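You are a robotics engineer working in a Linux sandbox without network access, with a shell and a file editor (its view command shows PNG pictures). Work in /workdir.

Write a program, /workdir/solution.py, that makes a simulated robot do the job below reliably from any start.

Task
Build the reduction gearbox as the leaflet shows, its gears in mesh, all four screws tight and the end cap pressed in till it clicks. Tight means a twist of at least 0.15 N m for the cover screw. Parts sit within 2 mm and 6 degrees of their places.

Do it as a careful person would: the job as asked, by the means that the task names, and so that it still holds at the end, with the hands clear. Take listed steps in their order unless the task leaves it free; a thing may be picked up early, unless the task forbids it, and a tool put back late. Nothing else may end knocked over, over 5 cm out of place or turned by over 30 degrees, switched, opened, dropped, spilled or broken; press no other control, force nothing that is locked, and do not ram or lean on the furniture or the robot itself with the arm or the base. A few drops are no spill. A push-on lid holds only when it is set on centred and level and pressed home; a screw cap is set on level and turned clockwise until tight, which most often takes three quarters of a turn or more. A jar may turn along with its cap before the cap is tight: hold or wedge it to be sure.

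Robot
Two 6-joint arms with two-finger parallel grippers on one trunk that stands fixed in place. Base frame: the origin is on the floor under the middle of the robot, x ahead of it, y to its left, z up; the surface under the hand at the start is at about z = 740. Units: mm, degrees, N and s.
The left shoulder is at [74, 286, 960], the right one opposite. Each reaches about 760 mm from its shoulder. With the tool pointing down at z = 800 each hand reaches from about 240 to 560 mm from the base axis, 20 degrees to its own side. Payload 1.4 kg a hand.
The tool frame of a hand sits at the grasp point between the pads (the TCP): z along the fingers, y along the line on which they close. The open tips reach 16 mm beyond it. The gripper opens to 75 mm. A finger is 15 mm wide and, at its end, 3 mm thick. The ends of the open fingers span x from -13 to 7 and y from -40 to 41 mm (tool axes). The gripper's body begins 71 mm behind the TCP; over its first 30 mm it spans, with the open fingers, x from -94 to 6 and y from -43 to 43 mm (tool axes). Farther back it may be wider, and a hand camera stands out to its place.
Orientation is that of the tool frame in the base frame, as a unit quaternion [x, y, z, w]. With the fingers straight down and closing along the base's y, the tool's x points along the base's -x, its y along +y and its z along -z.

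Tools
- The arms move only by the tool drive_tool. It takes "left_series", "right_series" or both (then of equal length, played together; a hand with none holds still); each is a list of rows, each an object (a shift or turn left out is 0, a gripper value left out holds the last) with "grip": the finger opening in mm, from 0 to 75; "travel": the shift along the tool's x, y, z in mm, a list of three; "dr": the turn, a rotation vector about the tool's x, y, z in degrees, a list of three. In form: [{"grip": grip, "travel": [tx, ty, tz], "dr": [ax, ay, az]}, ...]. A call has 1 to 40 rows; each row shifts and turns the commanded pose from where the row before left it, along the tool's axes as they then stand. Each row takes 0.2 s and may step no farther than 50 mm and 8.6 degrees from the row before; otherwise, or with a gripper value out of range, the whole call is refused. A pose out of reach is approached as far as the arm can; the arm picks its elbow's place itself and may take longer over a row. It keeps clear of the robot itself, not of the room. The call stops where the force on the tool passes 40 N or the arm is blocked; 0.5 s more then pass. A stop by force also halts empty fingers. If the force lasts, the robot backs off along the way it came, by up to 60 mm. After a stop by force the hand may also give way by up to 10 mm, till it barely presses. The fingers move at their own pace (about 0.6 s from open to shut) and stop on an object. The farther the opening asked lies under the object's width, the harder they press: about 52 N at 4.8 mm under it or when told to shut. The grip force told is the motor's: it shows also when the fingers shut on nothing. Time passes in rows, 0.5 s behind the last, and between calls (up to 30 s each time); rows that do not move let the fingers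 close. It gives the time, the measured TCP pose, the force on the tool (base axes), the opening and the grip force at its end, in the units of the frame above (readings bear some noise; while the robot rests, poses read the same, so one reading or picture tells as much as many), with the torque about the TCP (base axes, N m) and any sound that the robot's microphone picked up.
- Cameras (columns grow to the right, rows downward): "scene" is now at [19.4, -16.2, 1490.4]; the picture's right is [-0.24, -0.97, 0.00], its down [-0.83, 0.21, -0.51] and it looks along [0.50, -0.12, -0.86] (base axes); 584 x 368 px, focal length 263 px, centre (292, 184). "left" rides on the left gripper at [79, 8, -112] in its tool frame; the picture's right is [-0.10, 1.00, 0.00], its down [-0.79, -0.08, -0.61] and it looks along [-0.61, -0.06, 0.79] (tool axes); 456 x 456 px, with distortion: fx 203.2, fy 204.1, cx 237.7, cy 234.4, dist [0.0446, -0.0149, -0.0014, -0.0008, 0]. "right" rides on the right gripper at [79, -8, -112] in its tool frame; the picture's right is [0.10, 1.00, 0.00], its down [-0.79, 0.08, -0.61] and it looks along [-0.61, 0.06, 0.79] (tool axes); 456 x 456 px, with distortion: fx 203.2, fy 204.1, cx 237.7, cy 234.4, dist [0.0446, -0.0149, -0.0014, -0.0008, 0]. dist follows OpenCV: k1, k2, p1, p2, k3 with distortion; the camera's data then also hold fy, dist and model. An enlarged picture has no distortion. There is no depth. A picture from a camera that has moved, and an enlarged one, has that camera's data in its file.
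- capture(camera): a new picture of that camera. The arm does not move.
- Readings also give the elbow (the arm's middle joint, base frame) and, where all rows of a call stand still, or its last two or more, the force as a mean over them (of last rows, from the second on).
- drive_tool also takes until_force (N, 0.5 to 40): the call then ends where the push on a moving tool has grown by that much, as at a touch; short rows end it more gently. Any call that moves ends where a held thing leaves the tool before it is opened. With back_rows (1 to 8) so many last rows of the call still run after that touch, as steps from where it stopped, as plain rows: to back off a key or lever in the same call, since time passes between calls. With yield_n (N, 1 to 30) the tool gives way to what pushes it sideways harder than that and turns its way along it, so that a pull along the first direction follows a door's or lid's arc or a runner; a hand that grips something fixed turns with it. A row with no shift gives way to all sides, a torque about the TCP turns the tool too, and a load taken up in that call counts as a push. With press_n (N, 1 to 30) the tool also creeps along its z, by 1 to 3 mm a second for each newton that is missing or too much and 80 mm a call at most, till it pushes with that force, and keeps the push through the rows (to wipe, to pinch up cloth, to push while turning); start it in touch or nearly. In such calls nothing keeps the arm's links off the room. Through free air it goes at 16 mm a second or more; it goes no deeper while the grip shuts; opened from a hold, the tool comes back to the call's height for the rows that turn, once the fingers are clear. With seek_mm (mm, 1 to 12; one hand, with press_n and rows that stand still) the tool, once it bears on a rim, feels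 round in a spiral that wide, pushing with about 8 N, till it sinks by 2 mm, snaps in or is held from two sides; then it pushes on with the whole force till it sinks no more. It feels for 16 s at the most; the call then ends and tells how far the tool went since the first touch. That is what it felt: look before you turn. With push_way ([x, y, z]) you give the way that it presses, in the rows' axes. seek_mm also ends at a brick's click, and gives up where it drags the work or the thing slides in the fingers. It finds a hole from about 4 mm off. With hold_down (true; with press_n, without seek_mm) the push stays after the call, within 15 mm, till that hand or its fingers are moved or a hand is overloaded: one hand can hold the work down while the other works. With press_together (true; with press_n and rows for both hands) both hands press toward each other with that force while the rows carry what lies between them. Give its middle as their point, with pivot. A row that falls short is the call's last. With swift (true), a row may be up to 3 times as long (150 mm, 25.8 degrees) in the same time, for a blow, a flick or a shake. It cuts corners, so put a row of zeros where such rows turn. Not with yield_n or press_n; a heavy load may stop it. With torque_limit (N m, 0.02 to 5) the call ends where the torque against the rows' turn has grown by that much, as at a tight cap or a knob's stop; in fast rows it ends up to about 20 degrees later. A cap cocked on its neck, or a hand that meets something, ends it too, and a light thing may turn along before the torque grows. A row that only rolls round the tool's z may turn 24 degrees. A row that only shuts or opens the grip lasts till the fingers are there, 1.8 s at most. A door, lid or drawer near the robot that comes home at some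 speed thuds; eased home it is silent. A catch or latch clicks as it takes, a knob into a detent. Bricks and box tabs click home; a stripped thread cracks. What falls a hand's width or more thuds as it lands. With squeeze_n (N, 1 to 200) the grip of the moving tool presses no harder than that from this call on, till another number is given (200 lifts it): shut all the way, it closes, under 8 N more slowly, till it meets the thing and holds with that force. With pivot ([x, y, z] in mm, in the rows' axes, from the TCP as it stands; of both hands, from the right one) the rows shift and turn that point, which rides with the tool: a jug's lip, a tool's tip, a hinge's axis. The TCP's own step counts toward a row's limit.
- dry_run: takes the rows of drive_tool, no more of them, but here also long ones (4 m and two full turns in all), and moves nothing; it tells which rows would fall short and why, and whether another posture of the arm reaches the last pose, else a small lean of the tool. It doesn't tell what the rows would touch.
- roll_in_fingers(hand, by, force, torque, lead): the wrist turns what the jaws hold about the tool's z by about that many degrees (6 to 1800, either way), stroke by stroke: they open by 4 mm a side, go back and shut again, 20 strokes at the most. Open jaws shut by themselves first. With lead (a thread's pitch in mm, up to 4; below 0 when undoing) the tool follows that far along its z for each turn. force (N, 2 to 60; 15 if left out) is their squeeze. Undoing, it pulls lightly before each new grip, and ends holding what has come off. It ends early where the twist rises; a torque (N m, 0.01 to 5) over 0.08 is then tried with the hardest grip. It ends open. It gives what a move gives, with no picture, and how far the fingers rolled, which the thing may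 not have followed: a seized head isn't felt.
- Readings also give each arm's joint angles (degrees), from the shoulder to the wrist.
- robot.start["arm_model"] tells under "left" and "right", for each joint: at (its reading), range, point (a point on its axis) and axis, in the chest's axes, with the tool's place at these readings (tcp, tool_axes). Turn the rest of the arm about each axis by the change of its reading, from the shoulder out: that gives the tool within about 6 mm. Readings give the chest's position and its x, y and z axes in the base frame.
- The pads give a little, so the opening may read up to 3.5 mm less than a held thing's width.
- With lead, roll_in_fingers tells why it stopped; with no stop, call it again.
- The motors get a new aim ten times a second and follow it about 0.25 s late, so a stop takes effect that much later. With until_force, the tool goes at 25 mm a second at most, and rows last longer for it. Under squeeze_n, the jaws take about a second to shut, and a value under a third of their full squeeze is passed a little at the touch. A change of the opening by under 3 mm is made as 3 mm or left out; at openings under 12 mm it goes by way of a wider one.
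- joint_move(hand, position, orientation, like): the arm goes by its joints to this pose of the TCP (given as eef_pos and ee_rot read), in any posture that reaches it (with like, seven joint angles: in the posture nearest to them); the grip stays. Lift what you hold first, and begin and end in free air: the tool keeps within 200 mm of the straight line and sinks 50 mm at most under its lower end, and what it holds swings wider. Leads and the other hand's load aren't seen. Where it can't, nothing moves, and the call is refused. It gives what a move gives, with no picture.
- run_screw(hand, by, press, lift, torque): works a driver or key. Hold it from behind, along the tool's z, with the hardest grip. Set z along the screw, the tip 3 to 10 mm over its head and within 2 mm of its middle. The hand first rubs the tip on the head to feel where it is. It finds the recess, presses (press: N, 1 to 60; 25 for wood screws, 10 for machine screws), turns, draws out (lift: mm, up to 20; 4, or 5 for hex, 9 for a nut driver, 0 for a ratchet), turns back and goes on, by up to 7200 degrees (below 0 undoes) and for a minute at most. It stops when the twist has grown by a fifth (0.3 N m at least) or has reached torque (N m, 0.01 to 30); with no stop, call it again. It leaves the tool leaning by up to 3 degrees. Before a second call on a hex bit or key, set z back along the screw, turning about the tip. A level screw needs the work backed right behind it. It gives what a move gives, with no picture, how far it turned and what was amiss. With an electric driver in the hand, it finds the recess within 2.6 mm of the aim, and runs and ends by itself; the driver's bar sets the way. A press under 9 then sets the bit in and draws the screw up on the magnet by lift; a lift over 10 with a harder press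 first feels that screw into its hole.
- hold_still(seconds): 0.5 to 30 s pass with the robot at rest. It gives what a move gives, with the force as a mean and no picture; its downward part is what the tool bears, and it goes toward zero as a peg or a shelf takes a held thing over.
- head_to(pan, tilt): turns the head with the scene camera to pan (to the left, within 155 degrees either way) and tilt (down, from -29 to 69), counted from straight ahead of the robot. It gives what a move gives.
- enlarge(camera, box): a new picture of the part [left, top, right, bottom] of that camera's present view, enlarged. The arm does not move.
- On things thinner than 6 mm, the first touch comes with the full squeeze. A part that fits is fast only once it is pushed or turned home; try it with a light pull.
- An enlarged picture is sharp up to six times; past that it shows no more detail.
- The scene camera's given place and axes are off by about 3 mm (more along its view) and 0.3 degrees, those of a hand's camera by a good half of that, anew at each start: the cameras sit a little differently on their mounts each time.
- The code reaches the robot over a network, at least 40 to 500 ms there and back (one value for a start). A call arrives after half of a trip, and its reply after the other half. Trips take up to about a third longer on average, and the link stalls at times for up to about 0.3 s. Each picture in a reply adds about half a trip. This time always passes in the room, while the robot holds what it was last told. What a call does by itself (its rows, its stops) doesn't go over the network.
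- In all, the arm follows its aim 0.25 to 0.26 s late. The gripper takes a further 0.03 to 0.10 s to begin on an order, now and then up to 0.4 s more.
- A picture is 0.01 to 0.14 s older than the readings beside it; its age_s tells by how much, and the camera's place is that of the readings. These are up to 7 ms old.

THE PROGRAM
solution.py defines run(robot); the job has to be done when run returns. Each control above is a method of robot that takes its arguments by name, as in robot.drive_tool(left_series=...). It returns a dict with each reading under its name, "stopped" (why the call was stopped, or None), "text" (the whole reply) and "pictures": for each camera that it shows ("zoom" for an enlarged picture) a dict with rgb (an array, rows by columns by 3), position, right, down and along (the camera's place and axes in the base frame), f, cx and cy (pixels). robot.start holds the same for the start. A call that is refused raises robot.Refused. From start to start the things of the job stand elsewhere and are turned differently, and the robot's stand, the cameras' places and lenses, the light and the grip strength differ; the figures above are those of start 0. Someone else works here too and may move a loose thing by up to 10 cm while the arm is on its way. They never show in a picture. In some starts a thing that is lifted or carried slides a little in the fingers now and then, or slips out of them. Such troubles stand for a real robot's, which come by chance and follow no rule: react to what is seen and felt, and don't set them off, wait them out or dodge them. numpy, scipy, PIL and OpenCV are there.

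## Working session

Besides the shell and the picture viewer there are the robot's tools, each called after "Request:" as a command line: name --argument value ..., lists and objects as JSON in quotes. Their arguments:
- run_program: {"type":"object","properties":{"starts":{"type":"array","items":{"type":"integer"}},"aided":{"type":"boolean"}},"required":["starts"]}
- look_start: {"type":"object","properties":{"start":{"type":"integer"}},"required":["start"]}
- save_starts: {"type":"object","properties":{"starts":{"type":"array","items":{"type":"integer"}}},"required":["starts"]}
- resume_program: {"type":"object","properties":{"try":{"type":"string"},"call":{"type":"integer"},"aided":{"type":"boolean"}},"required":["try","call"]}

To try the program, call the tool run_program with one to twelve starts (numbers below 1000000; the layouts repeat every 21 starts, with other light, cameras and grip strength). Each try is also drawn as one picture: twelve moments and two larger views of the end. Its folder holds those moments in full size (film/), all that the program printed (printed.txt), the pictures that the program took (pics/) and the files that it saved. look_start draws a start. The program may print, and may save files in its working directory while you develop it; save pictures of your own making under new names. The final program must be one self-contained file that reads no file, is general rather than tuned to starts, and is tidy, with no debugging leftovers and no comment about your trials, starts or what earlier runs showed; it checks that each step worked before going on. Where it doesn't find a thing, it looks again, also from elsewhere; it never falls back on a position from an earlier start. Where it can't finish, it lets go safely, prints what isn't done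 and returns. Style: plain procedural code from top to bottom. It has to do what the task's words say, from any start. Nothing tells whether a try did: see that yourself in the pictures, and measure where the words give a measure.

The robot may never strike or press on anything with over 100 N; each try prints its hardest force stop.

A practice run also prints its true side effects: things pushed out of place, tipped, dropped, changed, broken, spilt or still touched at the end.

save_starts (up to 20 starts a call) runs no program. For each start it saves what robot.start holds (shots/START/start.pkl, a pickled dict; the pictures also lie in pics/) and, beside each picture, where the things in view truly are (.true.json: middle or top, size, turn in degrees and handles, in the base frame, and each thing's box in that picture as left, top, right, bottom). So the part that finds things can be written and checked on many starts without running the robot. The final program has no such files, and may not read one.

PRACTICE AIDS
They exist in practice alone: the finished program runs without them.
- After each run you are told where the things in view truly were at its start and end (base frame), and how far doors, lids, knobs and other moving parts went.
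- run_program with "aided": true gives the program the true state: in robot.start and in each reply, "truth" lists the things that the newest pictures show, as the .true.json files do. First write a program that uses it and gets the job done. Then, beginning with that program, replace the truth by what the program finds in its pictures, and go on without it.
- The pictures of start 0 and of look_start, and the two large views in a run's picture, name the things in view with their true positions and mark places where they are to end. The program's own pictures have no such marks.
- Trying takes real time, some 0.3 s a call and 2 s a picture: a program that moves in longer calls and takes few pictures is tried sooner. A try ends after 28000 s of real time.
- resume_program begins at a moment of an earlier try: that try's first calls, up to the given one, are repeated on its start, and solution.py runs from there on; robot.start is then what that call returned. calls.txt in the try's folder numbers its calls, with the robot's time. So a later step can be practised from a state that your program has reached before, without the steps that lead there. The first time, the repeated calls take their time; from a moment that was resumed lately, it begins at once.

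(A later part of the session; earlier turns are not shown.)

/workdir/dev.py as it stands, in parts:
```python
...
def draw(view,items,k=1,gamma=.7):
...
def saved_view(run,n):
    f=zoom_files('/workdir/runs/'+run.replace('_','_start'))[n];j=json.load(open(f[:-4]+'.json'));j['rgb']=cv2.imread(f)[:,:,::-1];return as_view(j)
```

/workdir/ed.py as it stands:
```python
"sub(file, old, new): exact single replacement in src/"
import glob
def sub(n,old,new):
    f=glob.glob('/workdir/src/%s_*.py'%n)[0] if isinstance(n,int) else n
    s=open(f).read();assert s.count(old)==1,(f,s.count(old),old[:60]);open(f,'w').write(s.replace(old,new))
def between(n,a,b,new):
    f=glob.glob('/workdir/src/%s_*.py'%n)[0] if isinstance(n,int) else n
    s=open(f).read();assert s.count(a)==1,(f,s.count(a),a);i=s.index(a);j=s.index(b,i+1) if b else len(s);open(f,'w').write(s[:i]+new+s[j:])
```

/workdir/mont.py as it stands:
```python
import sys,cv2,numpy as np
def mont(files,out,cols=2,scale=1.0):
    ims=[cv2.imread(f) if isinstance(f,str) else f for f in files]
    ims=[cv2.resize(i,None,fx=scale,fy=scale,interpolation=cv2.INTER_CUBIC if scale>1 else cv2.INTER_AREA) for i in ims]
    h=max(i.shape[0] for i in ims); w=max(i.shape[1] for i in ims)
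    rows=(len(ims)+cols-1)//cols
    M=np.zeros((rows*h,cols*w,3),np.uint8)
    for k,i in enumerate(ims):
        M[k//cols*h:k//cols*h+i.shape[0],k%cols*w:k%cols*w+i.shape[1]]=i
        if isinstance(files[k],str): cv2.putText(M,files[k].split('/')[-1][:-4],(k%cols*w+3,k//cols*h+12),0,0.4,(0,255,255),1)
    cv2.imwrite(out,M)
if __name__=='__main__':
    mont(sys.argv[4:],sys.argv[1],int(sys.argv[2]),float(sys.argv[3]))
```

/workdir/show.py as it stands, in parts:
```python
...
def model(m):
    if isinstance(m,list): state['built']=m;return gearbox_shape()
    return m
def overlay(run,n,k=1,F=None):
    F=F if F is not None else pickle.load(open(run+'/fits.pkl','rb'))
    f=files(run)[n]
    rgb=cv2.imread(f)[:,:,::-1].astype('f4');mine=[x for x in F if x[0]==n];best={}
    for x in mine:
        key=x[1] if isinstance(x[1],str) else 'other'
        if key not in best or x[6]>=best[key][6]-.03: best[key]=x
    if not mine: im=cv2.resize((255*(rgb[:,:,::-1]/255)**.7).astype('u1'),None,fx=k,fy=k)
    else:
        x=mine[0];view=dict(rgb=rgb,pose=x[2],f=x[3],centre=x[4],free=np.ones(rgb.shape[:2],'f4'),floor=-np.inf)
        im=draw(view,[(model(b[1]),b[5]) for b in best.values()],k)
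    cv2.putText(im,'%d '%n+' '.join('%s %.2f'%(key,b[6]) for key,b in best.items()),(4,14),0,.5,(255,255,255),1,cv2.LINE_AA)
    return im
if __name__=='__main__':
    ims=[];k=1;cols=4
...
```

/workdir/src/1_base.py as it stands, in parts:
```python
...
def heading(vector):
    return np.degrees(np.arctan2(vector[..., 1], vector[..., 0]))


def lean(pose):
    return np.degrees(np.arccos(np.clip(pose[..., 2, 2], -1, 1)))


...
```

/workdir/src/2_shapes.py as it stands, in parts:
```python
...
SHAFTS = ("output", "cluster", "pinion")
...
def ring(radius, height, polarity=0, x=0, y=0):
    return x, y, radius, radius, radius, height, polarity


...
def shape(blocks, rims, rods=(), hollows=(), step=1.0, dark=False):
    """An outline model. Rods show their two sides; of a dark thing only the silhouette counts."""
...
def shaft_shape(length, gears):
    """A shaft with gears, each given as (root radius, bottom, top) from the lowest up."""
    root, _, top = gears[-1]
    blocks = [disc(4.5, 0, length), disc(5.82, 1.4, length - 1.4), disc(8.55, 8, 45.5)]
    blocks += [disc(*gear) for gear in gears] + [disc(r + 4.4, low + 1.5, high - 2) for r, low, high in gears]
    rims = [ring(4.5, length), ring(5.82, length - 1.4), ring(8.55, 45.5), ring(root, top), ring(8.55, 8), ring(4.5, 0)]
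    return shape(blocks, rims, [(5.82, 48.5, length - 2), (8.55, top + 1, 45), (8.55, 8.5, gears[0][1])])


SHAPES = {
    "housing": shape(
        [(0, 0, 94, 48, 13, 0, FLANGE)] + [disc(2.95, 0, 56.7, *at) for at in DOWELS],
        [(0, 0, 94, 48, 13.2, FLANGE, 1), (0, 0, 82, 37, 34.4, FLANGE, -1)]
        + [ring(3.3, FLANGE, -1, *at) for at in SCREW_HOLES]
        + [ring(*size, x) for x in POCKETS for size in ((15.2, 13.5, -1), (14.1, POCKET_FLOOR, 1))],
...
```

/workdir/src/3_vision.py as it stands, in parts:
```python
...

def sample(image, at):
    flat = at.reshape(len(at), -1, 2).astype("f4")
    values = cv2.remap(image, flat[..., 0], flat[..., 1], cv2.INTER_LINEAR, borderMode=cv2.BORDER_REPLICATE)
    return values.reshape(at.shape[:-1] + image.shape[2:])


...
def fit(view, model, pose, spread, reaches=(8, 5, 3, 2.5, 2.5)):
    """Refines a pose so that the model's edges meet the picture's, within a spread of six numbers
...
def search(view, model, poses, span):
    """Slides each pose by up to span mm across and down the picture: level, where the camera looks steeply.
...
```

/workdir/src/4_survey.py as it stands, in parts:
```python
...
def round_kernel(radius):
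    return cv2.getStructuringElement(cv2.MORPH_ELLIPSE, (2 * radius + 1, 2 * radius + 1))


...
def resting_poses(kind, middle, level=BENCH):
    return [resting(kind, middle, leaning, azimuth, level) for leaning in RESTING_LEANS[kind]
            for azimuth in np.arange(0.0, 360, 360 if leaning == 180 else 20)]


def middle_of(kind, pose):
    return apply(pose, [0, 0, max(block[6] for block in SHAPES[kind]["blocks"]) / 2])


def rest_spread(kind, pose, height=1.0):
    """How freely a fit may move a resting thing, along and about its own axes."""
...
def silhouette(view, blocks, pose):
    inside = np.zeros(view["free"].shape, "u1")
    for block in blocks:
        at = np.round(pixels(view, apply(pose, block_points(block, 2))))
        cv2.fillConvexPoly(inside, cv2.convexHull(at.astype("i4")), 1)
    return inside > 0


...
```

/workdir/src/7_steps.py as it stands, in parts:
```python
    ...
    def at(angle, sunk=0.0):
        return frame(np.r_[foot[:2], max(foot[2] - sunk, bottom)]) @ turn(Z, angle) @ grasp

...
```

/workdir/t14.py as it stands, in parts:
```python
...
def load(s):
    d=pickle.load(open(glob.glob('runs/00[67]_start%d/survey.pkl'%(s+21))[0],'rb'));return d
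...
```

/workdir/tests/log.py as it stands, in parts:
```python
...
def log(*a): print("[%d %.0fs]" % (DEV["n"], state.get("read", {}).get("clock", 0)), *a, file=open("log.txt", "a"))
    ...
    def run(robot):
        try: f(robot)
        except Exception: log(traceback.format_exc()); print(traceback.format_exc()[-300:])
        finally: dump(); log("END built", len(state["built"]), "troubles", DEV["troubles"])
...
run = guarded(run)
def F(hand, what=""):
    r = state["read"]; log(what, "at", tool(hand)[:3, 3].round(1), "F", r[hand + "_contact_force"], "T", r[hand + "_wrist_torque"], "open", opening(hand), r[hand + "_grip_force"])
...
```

View /workdir/v/a.png

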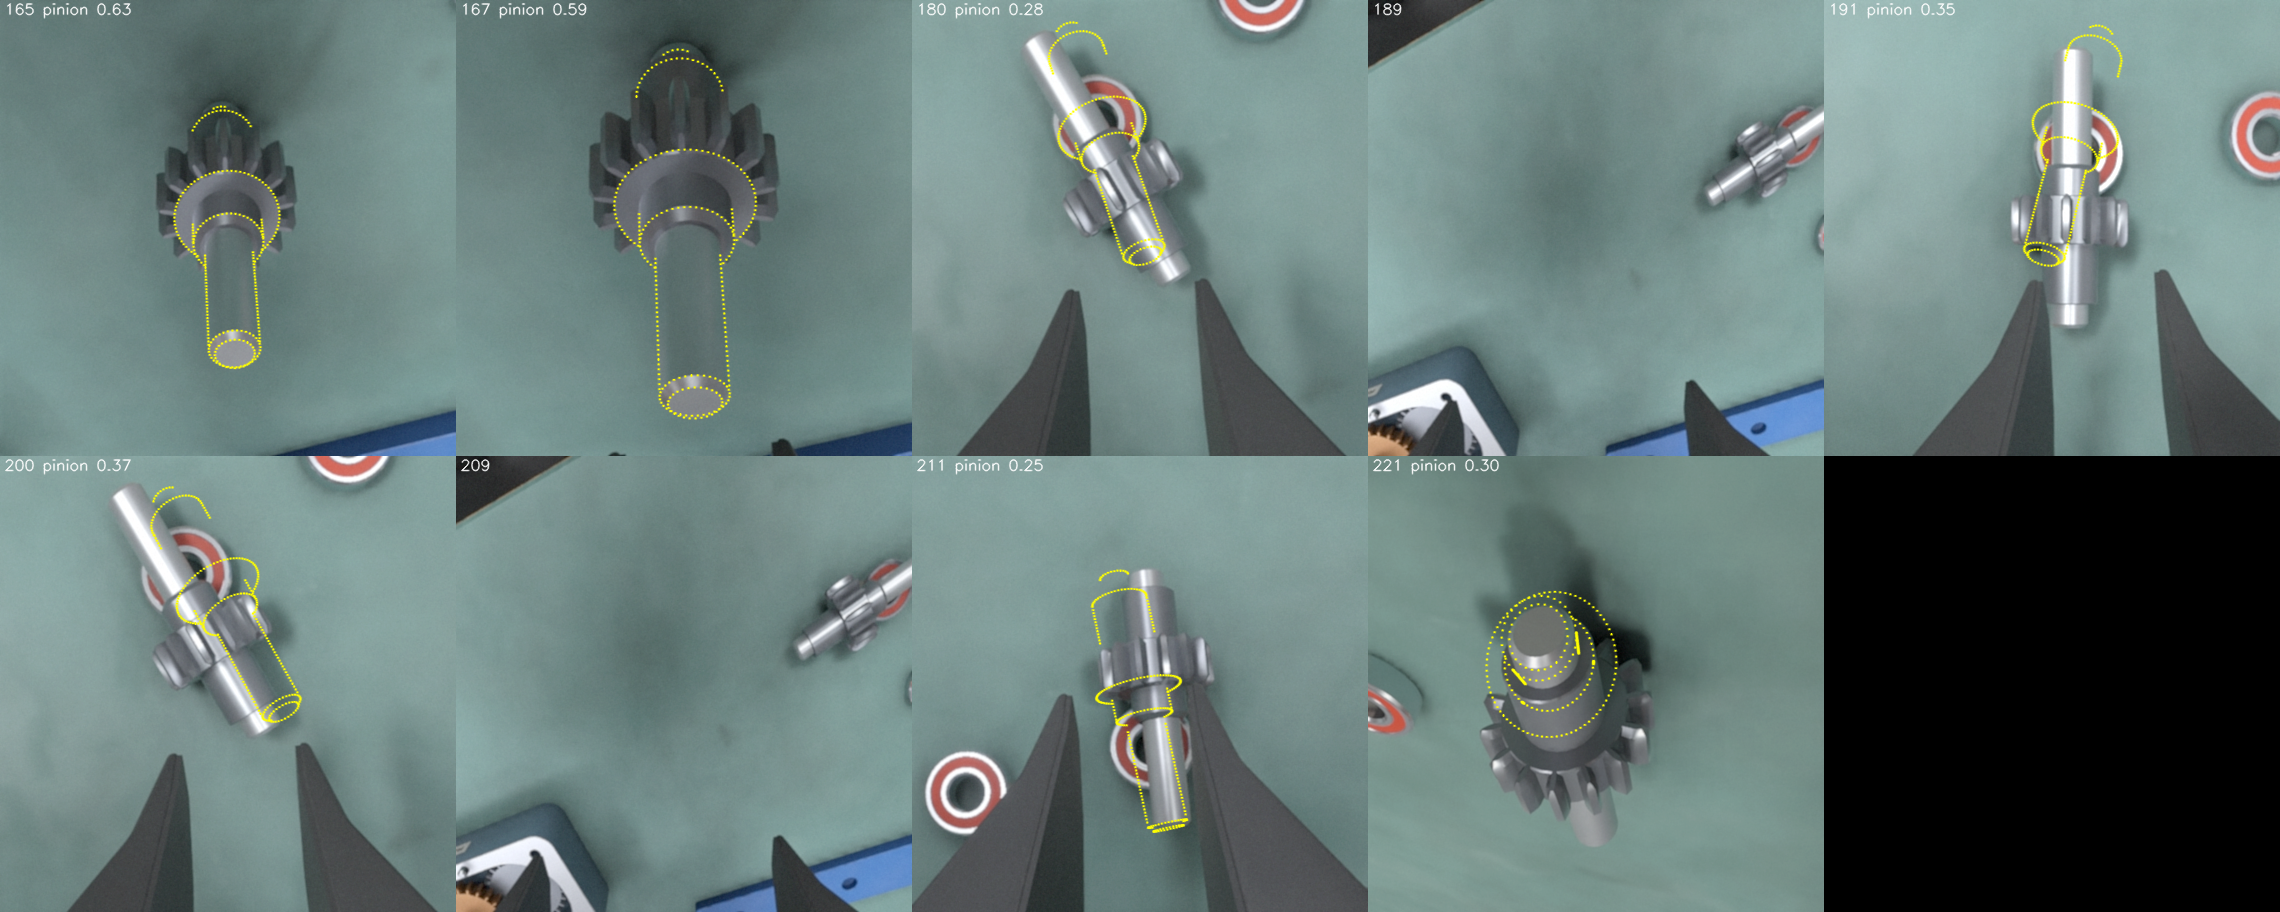

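```bash
cd /workdir && cat dev.py
```

```text
"Development helpers: loads the program's parts without its run()."
import glob,pickle,sys,time
for _f in sorted(glob.glob('/workdir/src/[0-8]*.py')): exec(compile(open(_f).read(),_f,'exec'))
from mont import mont
np.set_printoptions(suppress=True,precision=2,linewidth=170)
def draw(view,items,k=1,gamma=.7):
    im=(255*(np.clip(view['rgb'][:,:,::-1],0,255)/255)**gamma).astype('u1')
    im=cv2.resize(im,None,fx=k,fy=k,interpolation=cv2.INTER_CUBIC)
    for kind,pose in items:
        _,at,n,pol=visible_edges(view,SHAPES[kind] if isinstance(kind,str) else kind,pose)
        for u,s in zip((at+.5)*k-.5,in_sight(view,at)):
            if abs(u).max()<5000: cv2.circle(im,tuple((u*16).astype(int)),9,(0,255,255) if s else (255,0,255),-1,cv2.LINE_AA,4)
    return im

import gzip
def log(*a): print(*a)
def load_state(p):
    n,k=pickle.load(gzip.open(glob.glob('/workdir/runs/'+p.replace('_','_start',1)+'.pkl.gz')[0],'rb'));state.update(k);return n
import json,os
def zoom_files(run):
    ns=[int(l.split()[0]) for l in open(run+'/calls.txt') if 'enlarge' in l];fs=sorted(glob.glob(run+'/pics/*_zoom.png'),key=lambda f:int(os.path.basename(f).split('_')[0]))
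    return dict(zip(ns[::-1],fs[::-1]))
def saved_view(run,n):
    f=zoom_files('/workdir/runs/'+run.replace('_','_start'))[n];j=json.load(open(f[:-4]+'.json'));j['rgb']=cv2.imread(f)[:,:,::-1];return as_view(j)
```

```bash
cd /workdir && cat > t46.py <<'E'
from dev import *
from show import files
def hand_view(run,n):
    "the saved picture n of a run with the camera pose and mask of the run"
    d='/workdir/runs/'+run.replace('_','_start');F=[x for x in pickle.load(open(d+'/fits.pkl','rb')) if x[0]==n]
    v=saved_view(run,n);x=F[0];v.update(pose=x[2],f=x[3],centre=x[4])
    if len(x)>8 and x[8] is not None: v['free']=np.unpackbits(x[8])[:v['free'].size].reshape(v['free'].shape).astype('f4')
    return v,F
if __name__=='__main__':
    for d in sorted(glob.glob('runs/*/fits.pkl')):
        try: F=pickle.load(open(d,'rb'))
        except Exception as e: continue
        best={}
        for x in F:
            if isinstance(x[1],str) and x[1] in SHAFTS and len(x)>8 and lean(x[7])>12 and x[2][2,3]<1300: best[x[0]]=max(best.get(x[0],(0,)),(round(x[6],2),x[1],int(lean(x[5]))))
        if best: print(d,best)
E
python t46.py
```

```text
runs/030_start60/fits.pkl {150: (0.87, 'output', 22), 152: (0.75, 'output', 22), 154: (0.77, 'output', 22), 156: (0.76, 'output', 22)}
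runs/031_start63/fits.pkl {191: (0.75, 'output', 21), 193: (0.74, 'output', 21), 195: (0.75, 'output', 21), 197: (0.77, 'output', 21)}
runs/033_start101/fits.pkl {22: (0.81, 'output', 21), 24: (0.84, 'output', 21)}
runs/033_start107/fits.pkl {180: (0.3, 'pinion', 68), 191: (0.36, 'pinion', 70), 200: (0.37, 'pinion', 65), 211: (0.27, 'pinion', 83), 221: (0.3, 'pinion', 66)}
```

```bash
cd /workdir && cat > t47.py <<'E'
from t46 import *
ims=[]
for n in (180,191,200,211,221):
    v,F=hand_view('033_107',n);m=SHAPES['pinion']
    t=time.process_time()
    poses=resting_poses('pinion',[411,312])
    found=search(v,m,poses,30)
    t1=time.process_time()-t
    fits=[fit(v,m,p,rest_spread('pinion',p,4)) for p in found[:14]]
    print(n,'%.1fs'%t1,[(round(q,2),int(lean(p)),int(heading(p[:3,2]))) for p,q in fits])
    p,q=max(fits,key=lambda r:r[1]);print(middle_of('pinion',p))
    ims.append(draw(v,[('pinion',p)]))
mont(ims,'v/a.png',5,1)
E
python t47.py
```

```text
180 0.4s [(0.32, 66, -80), (0.32, 91, 100), (0.39, 106, -79), (0.22, 60, -60), (0.31, 101, 100), (0.32, 61, 102), (0.27, 63, -98), (0.36, 95, -79), (0.2, 89, 119), (0.25, 61, 119), (0.23, 105, 117), (0.25, 60, 61), (0.18, 106, 79), (0.21, 93, -161)]
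[409.09 325.14 757.24]
191 0.4s [(0.31, 63, -80), (0.4, 105, -78), (0.26, 89, 100), (0.25, 63, -60), (0.34, 105, 103), (0.26, 61, -100), (0.24, 65, 99), (0.23, 64, 79), (0.24, 90, 78), (0.38, 93, -79), (0.23, 65, 19), (0.26, 107, 79), (0.26, 63, 120), (0.23, 61, 38)]
[408.56 324.02 755.21]
200 0.4s [(0.27, 64, -79), (0.3, 92, 100), (0.35, 106, -80), (0.23, 105, 100), (0.24, 63, -61), (0.29, 64, 101), (0.27, 63, -98), (0.42, 94, -80), (0.22, 88, 119), (0.21, 61, 120), (0.17, 106, 119), (0.24, 61, 61), (0.18, 88, -160), (0.22, 106, 81)]
[408.89 324.51 747.29]
211 0.4s [(0.34, 104, 101), (0.36, 64, 99), (0.23, 106, -80), (0.3, 104, 20), (0.24, 90, -80), (0.38, 93, 99), (0.26, 64, 119), (0.27, 105, 120), (0.28, 64, 79), (0.3, 92, 78), (0.26, 94, 117), (0.35, 66, -77), (0.25, 107, -100), (0.26, 107, 80)]
[406.01 316.91 756.16]
221 0.4s [(0.64, 90, 102), (0.25, 63, -98), (0.44, 100, 98), (0.28, 105, 85), (0.21, 63, -122), (0.38, 90, -78), (0.36, 105, 59), (0.28, 63, -80), (0.23, 89, -60), (0.21, 90, -99), (0.25, 104, -80), (0.21, 105, 116), (0.39, 95, 78), (0.26, 104, 38)]
[410.34 315.51 760.73]
```

View /workdir/v/a.png

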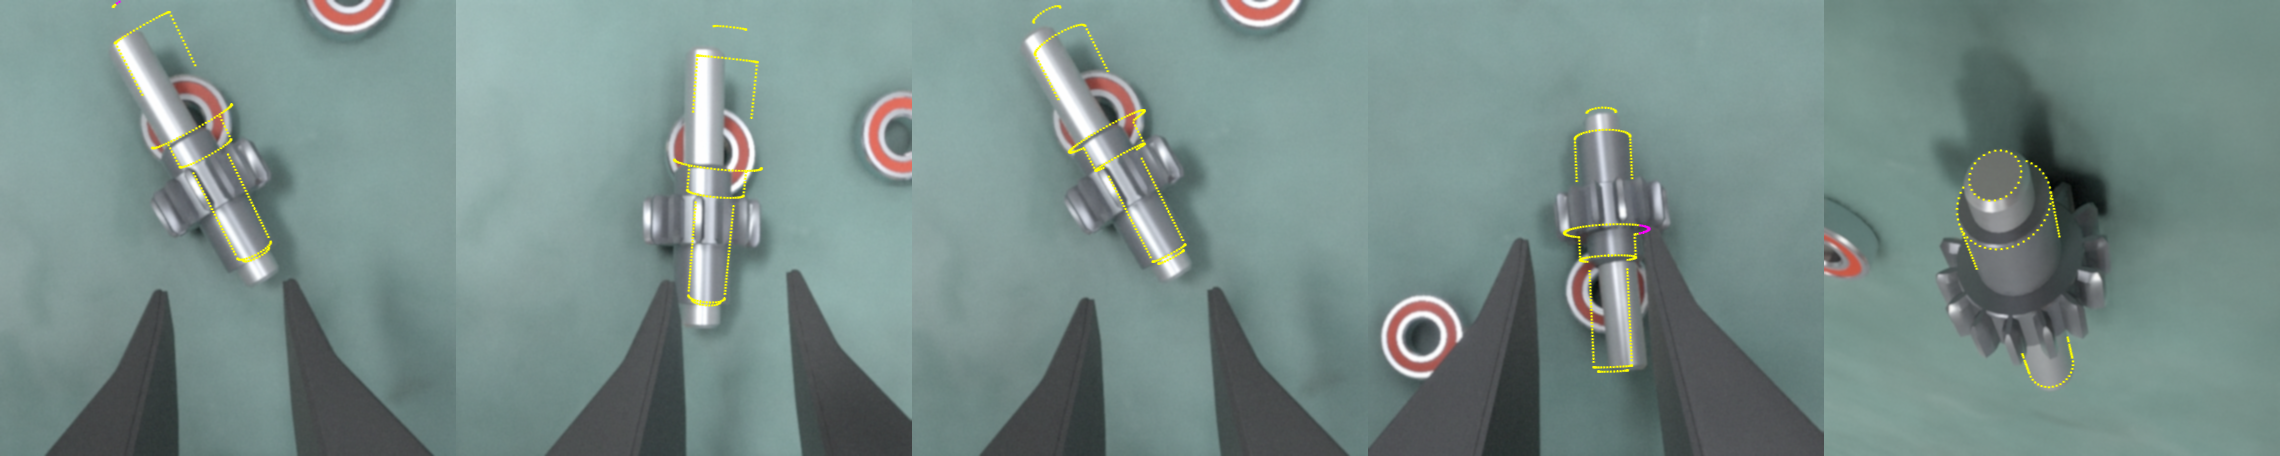

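```bash
cd /workdir && cat > t48.py <<'E'
from t46 import *
def matness(v):
    logs=np.log(cv2.GaussianBlur(v['rgb'],(0,0),1.0)+6)
    d=logs-np.median(logs[v['free']>0],axis=0)
    r,g,b=np.moveaxis(d,-1,0)
    return np.clip(200-900*np.hypot(r-g,b-g),20,255)
ims=[];ims2=[]
for run,n in [('033_107',n) for n in (165,180,191,211,221)]+[('032_89',28),('030_60',150),('031_63',193)]:
    v,F=hand_view(run,n)
    ims.append(draw(v,[]));ims2.append(np.repeat(matness(v)[...,None],3,2).astype('u1'))
mont(ims+ims2,'v/a.png',8,.6)
E
python t48.py
```

```text
(no output)
```

View /workdir/v/a.png

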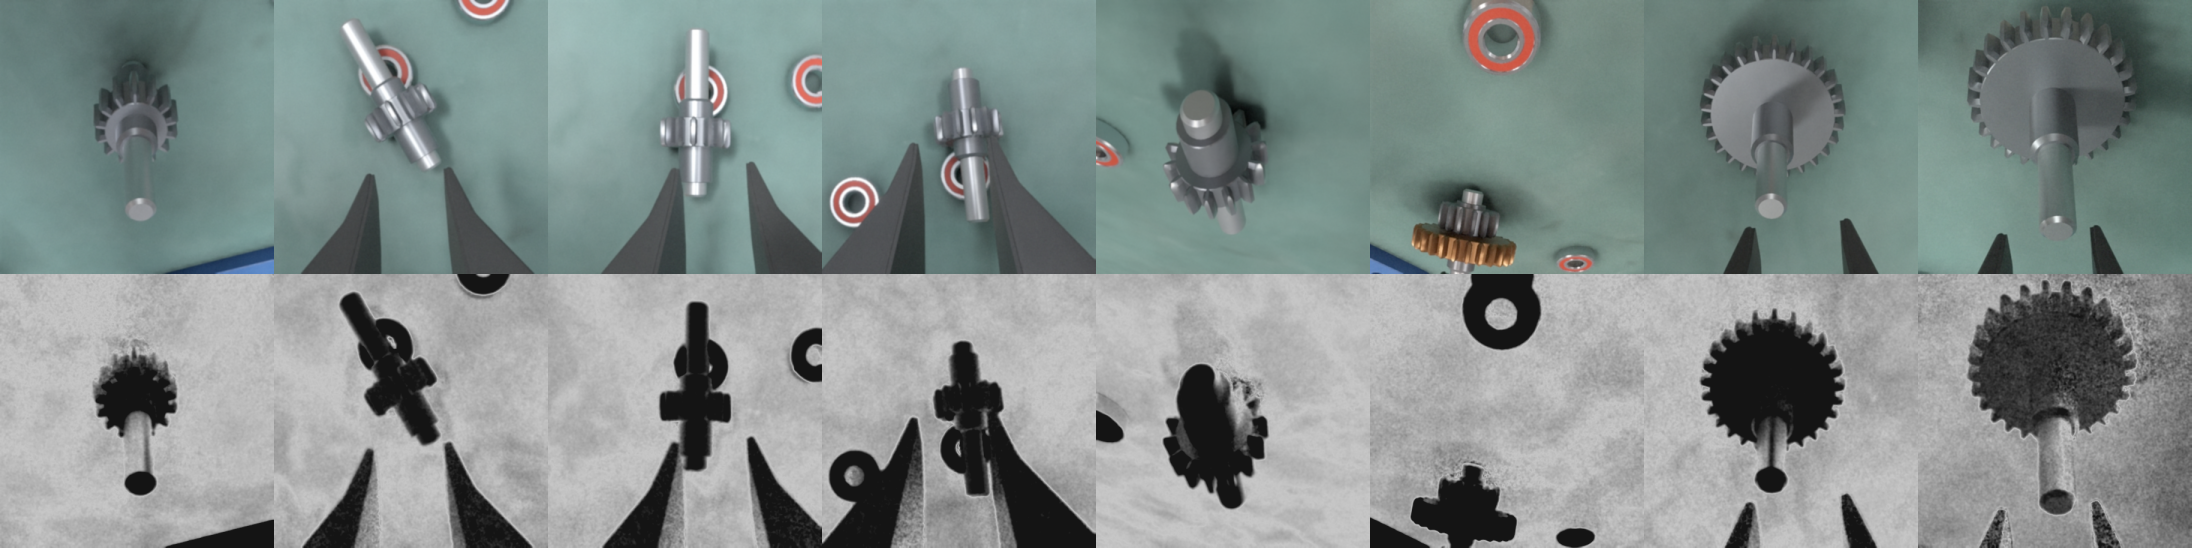

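```bash
cd /workdir && cp -r src src_bak4 && python - <<'E'
from ed import *
sub(2,'''    return shape(blocks, rims, [(5.82, 48.5, length - 2), (8.55, top + 1, 45), (8.55, 8.5, gears[0][1])])
''','''    model = shape(blocks, rims, [(5.82, 48.5, length - 2), (8.55, top + 1, 45), (8.55, 8.5, gears[0][1])])
    model["silhouette"] = shape(blocks, [ring(block[2], height) for block in blocks for height in block[5:]],
                                [block[4:] for block in blocks], dark=True)
    return model
''')
sub(3,'''def sample(image, at):
    flat = at.reshape(len(at), -1, 2).astype("f4")
''','''def sample(image, at):
    if not at.size:
        return np.zeros(at.shape[:-1] + image.shape[2:])
    flat = at.reshape(len(at), -1, 2).astype("f4")
''')
E
cat > t47.py <<'E'
from t46 import *
def matness(v):
    logs=np.log(cv2.GaussianBlur(v['rgb'],(0,0),0.7)+6)
    r,g,b=np.moveaxis(logs-np.median(logs[v['free']>0],axis=0),-1,0)
    return dict(v,rgb=np.repeat(np.clip(200-900*np.hypot(r-g,b-g),20,255)[...,None],3,2).astype('f4'))
ims=[]
for run,n,kind,mid in [('033_107',n,'pinion',[411,312]) for n in (180,191,200,211,221)]+[('032_89',28,'cluster',[560,100]),('030_60',150,'output',None),('031_63',193,'output',None),('033_101',22,'output',None)]:
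    v,F=hand_view(run,n);m=SHAPES[kind]['silhouette'];w=matness(v)
    if mid is None: mid=middle_of(kind,F[0][5]);print('edge',mid,lean(F[0][5]),heading(F[0][5][:3,2]))
    t=time.process_time()
    poses=resting_poses(kind,mid)
    found=search(w,m,poses,30)
    t1=time.process_time()-t
    fits=[fit(w,m,p,(4.5,6,6,10,6,.01),(20,14,8,5,3,2.5)) for p in found[:6]]
    print(n,'%.1fs'%t1,[(round(q,2),int(lean(p)),int(heading(p[:3,2]))) for p,q in fits])
    p,q=max(fits,key=lambda r:r[1]);print(middle_of(kind,p))
    ims.append(draw(w,[(m,p)]))
mont(ims,'v/a.png',5,.8)
E
python t47.py
```

```text
180 1.2s [(0.39, 68, 102), (0.44, 94, 102), (0.46, 96, 103), (0.42, 84, -75), (0.44, 110, -75), (0.32, 59, -77)]
[406.33 318.   761.12]
191 1.1s [(0.44, 97, 101), (0.45, 97, 101), (0.34, 65, 106), (0.41, 107, -74), (0.37, 83, -77), (0.34, 82, -76)]
[405.   317.58 760.74]
200 1.1s [(0.42, 59, 102), (0.45, 96, 103), (0.47, 95, 102), (0.46, 88, -74), (0.32, 102, -76), (0.28, 69, -77)]
[406.2  317.99 760.52]
211 1.1s [(0.41, 87, 103), (0.46, 80, 103), (0.3, 56, -79), (0.4, 94, -77), (0.38, 96, -77), (0.42, 89, 103)]
[403.42 316.86 753.51]
221 1.2s [(0.45, 89, 103), (0.35, 100, 93), (0.3, 107, 83), (0.26, 62, -80), (0.32, 109, -61), (0.18, 61, -98)]
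[409.95 315.31 761.29]
28 2.7s [(0.54, 39, 36), (0.54, 39, 36), (0.37, 93, 117), (0.28, 49, 21), (0.41, 85, 34), (0.45, 89, -14)]
[582.96 119.72 768.35]
edge [377.49 263.   776.75] 22.04257403894392 -57.92668778268376
150 1.4s [(0.43, 21, -58), (0.35, 20, 172), (0.3, 20, -112), (0.35, 33, 145), (0.29, 24, -42), (0.31, 21, -99)]
[377.87 262.63 776.16]
edge [481.27 116.69 776.27] 21.233675927179686 44.98835572210718
193 1.4s [(0.44, 22, 39), (0.37, 16, 147), (0.27, 9, 145), (0.35, 24, 116), (0.32, 21, 94), (0.27, 21, -164)]
[479.05 117.32 777.46]
edge [540.45  -2.44 780.38] 21.719826807488587 -168.37495501635115
22 1.3s [(0.32, 20, 159), (0.33, 20, 164), (0.39, 21, -166), (0.32, 20, 150), (0.34, 22, -110), (0.25, 22, -77)]
[543.14   2.02 774.96]
```

View /workdir/v/a.png

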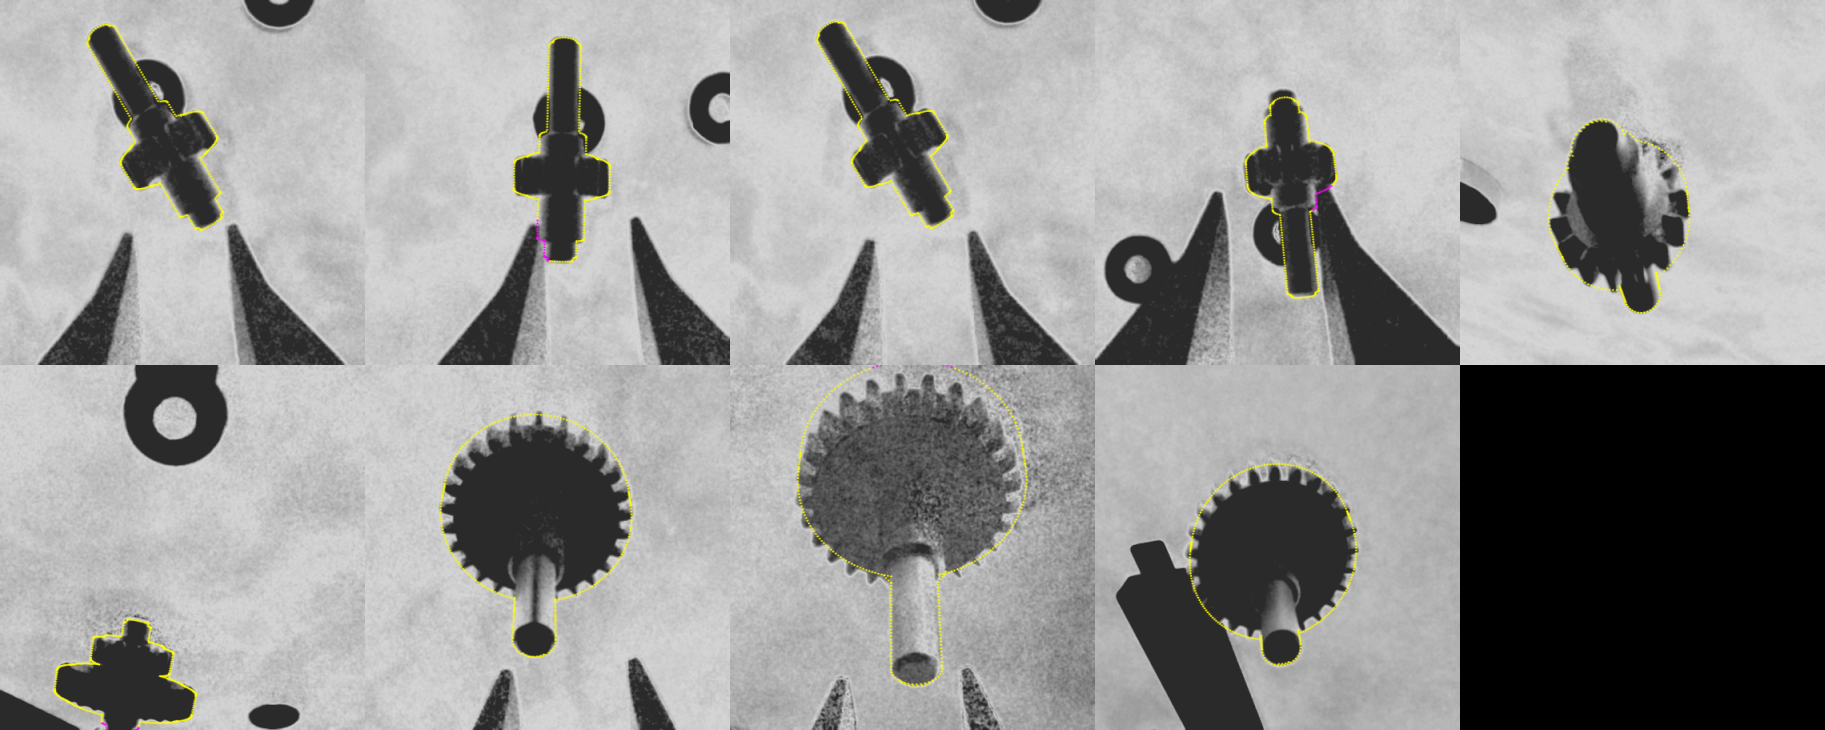

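```bash
cd /workdir && cat > t47.py <<'E'
from t46 import *
def matness(v):
    logs=np.log(cv2.GaussianBlur(v['rgb'],(0,0),0.7)+6)
    r,g,b=np.moveaxis(logs-np.median(logs[v['free']>0],axis=0),-1,0)
    return dict(v,rgb=np.repeat(np.clip(200-900*np.hypot(r-g,b-g),20,255)[...,None],3,2).astype('f4'))
def region(w,m,p):
    inside=silhouette(w,m['blocks'],p);shown=w['free']>0
    band=(cv2.dilate(inside.astype('u1'),round_kernel(12))>0)&~inside
    g=w['rgb'][...,0]
    return (g[band&shown].mean()-g[inside&shown].mean())/160
ims=[]
for run,n,kind,mid in [('033_107',n,'pinion',[411,312]) for n in (180,191,200,211,221)]+[('032_89',28,'cluster',[560,100]),('030_60',150,'output',None),('031_63',193,'output',None),('033_101',22,'output',None)]:
    v,F=hand_view(run,n);m=SHAPES[kind]['silhouette'];w=matness(v)
    if mid is None: mid=middle_of(kind,F[0][5]);print('edge',mid,lean(F[0][5]),heading(F[0][5][:3,2]))
    poses=resting_poses(kind,mid)
    found=search(w,m,poses,30)
    fits=[fit(w,m,p,(4.5,6,6,10,6,.01),(20,14,8,5,4)) for p in found[:6]]
    pol=[fit(v,SHAPES[kind],p,(2,2,2,3,3,.01),(5,3,2.5,2.5)) for p,q in fits]
    pol2=[fit(v,dict(m,dark=False),p,(2,2,2,3,3,.01),(5,3,2.5,2.5)) for p,q in fits]
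    print(n,[(round(float(region(w,m,p)),2),round(e[1],2),round(e2[1],2),int(lean(e[0])),int(heading(p[:3,2]))) for (p,q),e,e2 in zip(fits,pol,pol2)])
    k=np.argmax([region(w,m,p) for p,q in fits]);p=pol[k][0];print(middle_of(kind,p))
    ims.append(draw(v,[(kind,p)]))
mont(ims,'v/a.png',5,.9)
E
python t47.py
```

```text
180 [(0.66, 0.33, 0.39, 69, 102), (0.71, 0.47, 0.46, 95, 102), (0.71, 0.47, 0.46, 95, 103), (0.6, 0.31, 0.31, 86, -74), (0.59, 0.21, 0.28, 109, -75), (0.5, 0.23, 0.23, 60, -77)]
[406.3  318.01 760.48]
191 [(0.73, 0.57, 0.48, 95, 101), (0.73, 0.58, 0.49, 95, 101), (0.63, 0.41, 0.33, 67, 106), (0.57, 0.2, 0.33, 107, -74), (0.53, 0.31, 0.35, 87, -77), (0.54, 0.3, 0.34, 86, -76)]
[405.13 317.93 758.89]
200 [(0.63, 0.32, 0.3, 60, 102), (0.71, 0.48, 0.44, 96, 103), (0.71, 0.48, 0.44, 96, 102), (0.57, 0.23, 0.32, 89, -74), (0.54, 0.27, 0.19, 102, -76), (0.48, 0.21, 0.19, 71, -77)]
[406.33 318.2  760.59]
211 [(0.71, 0.65, 0.52, 90, 103), (0.67, 0.51, 0.42, 81, 103), (0.54, 0.12, 0.23, 56, -79), (0.58, 0.16, 0.29, 94, -77), (0.58, 0.14, 0.28, 95, -77), (0.72, 0.65, 0.52, 90, 103)]
[403.84 316.64 753.18]
221 [(0.79, 0.74, 0.54, 89, 103), (0.62, 0.25, 0.25, 100, 94), (0.6, 0.08, 0.21, 105, 83), (0.44, 0.14, 0.19, 60, -81), (0.53, 0.2, 0.28, 108, -61), (0.28, 0.1, 0.12, 61, -99)]
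[410.1  315.66 761.06]
28 [(0.8, 0.56, 0.58, 36, 36), (0.8, 0.56, 0.59, 36, 36), (0.54, 0.44, 0.43, 92, 117), (0.51, 0.46, 0.42, 51, 20), (0.58, 0.52, 0.37, 86, 33), (0.57, 0.37, 0.37, 89, -14)]
[583.59 120.58 768.01]
edge [377.49 263.   776.75] 22.04257403894392 -57.92668778268376
150 [(0.79, 0.86, 0.61, 22, -58), (0.76, 0.17, 0.18, 21, 170), (0.64, 0.18, 0.17, 20, -112), (0.71, 0.24, 0.18, 34, 145), (0.71, 0.23, 0.23, 24, -42), (0.74, 0.14, 0.18, 20, -99)]
[377.5  263.   776.72]
edge [481.27 116.69 776.27] 21.233675927179686 44.98835572210718
193 [(0.43, 0.31, 0.24, 21, 39), (0.49, 0.28, 0.2, 16, 144), (0.38, 0.14, 0.14, 9, 145), (0.49, 0.18, 0.21, 24, 116), (0.47, 0.16, 0.19, 21, 94), (0.49, 0.12, 0.12, 21, -164)]
[471.49 119.97 776.27]
edge [540.45  -2.44 780.38] 21.719826807488587 -168.37495501635115
22 [(0.57, 0.19, 0.27, 20, 160), (0.57, 0.2, 0.23, 20, 163), (0.61, 0.8, 0.41, 21, -166), (0.58, 0.24, 0.25, 20, 149), (0.55, 0.15, 0.18, 22, -109), (0.3, 0.09, 0.19, 22, -77)]
[540.63  -2.14 779.89]
```

View /workdir/v/a.png

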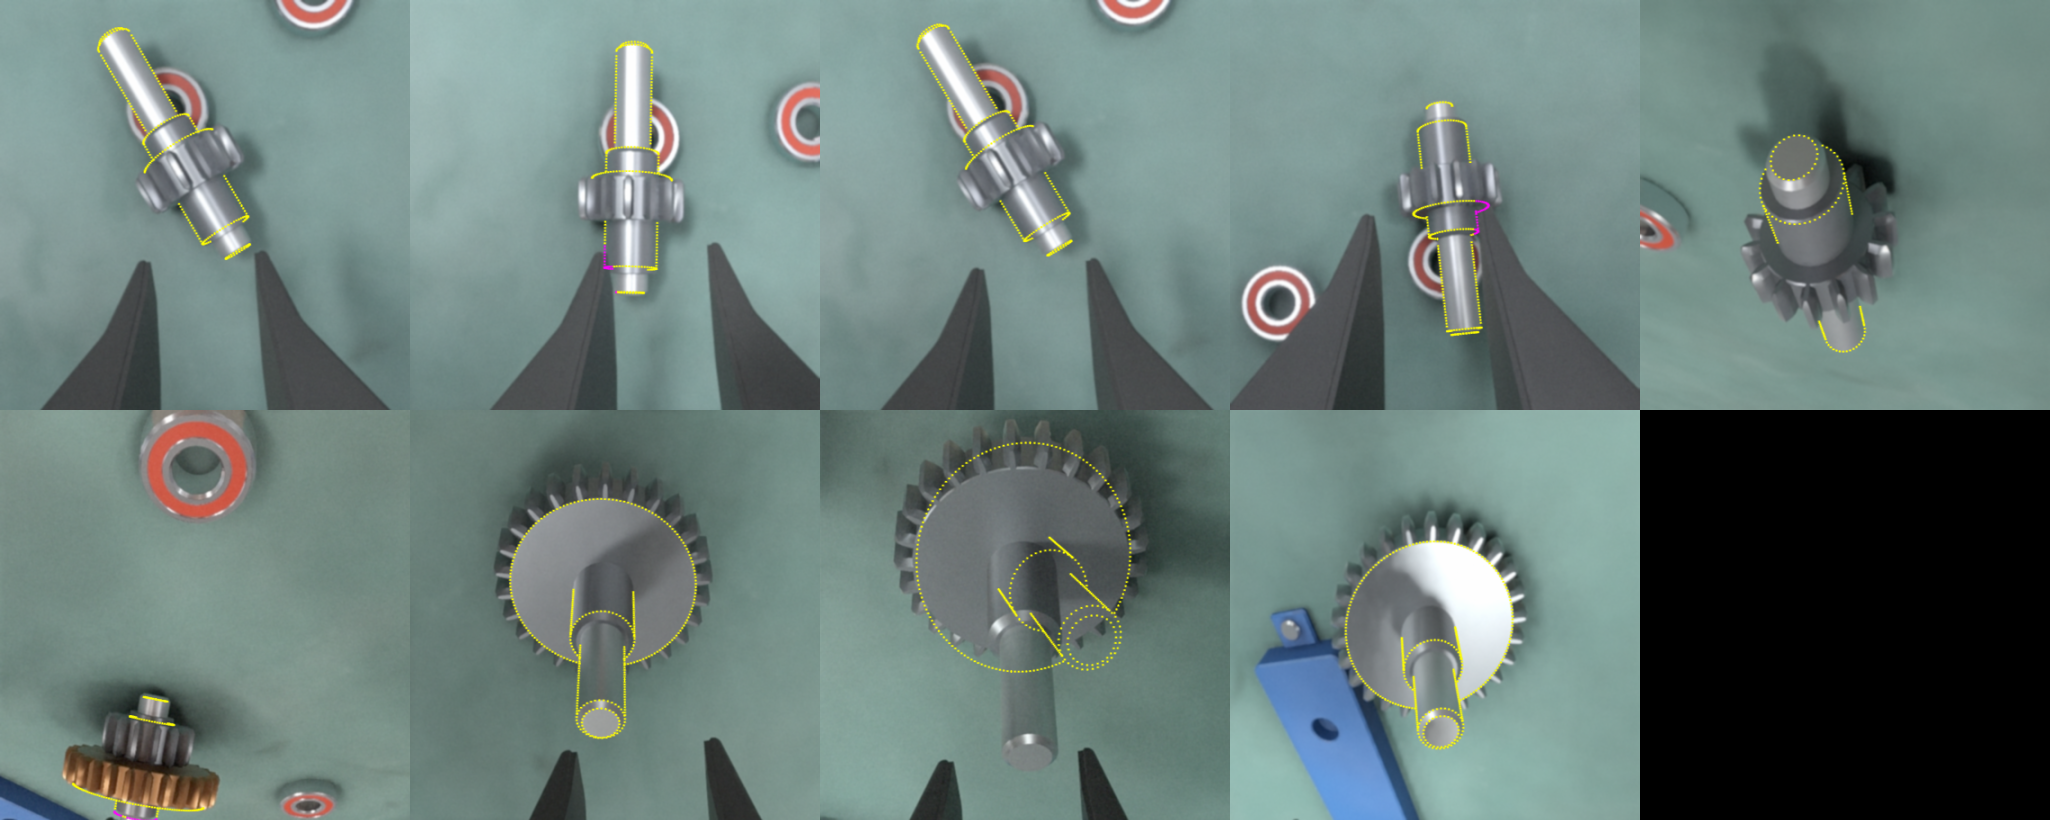

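```bash
cd /workdir && python show.py 033_100 326 333 033_103 322 033_108 277 033_110 420 450 033_106 273 033_110 526 c4
```

```text
(no output)
```

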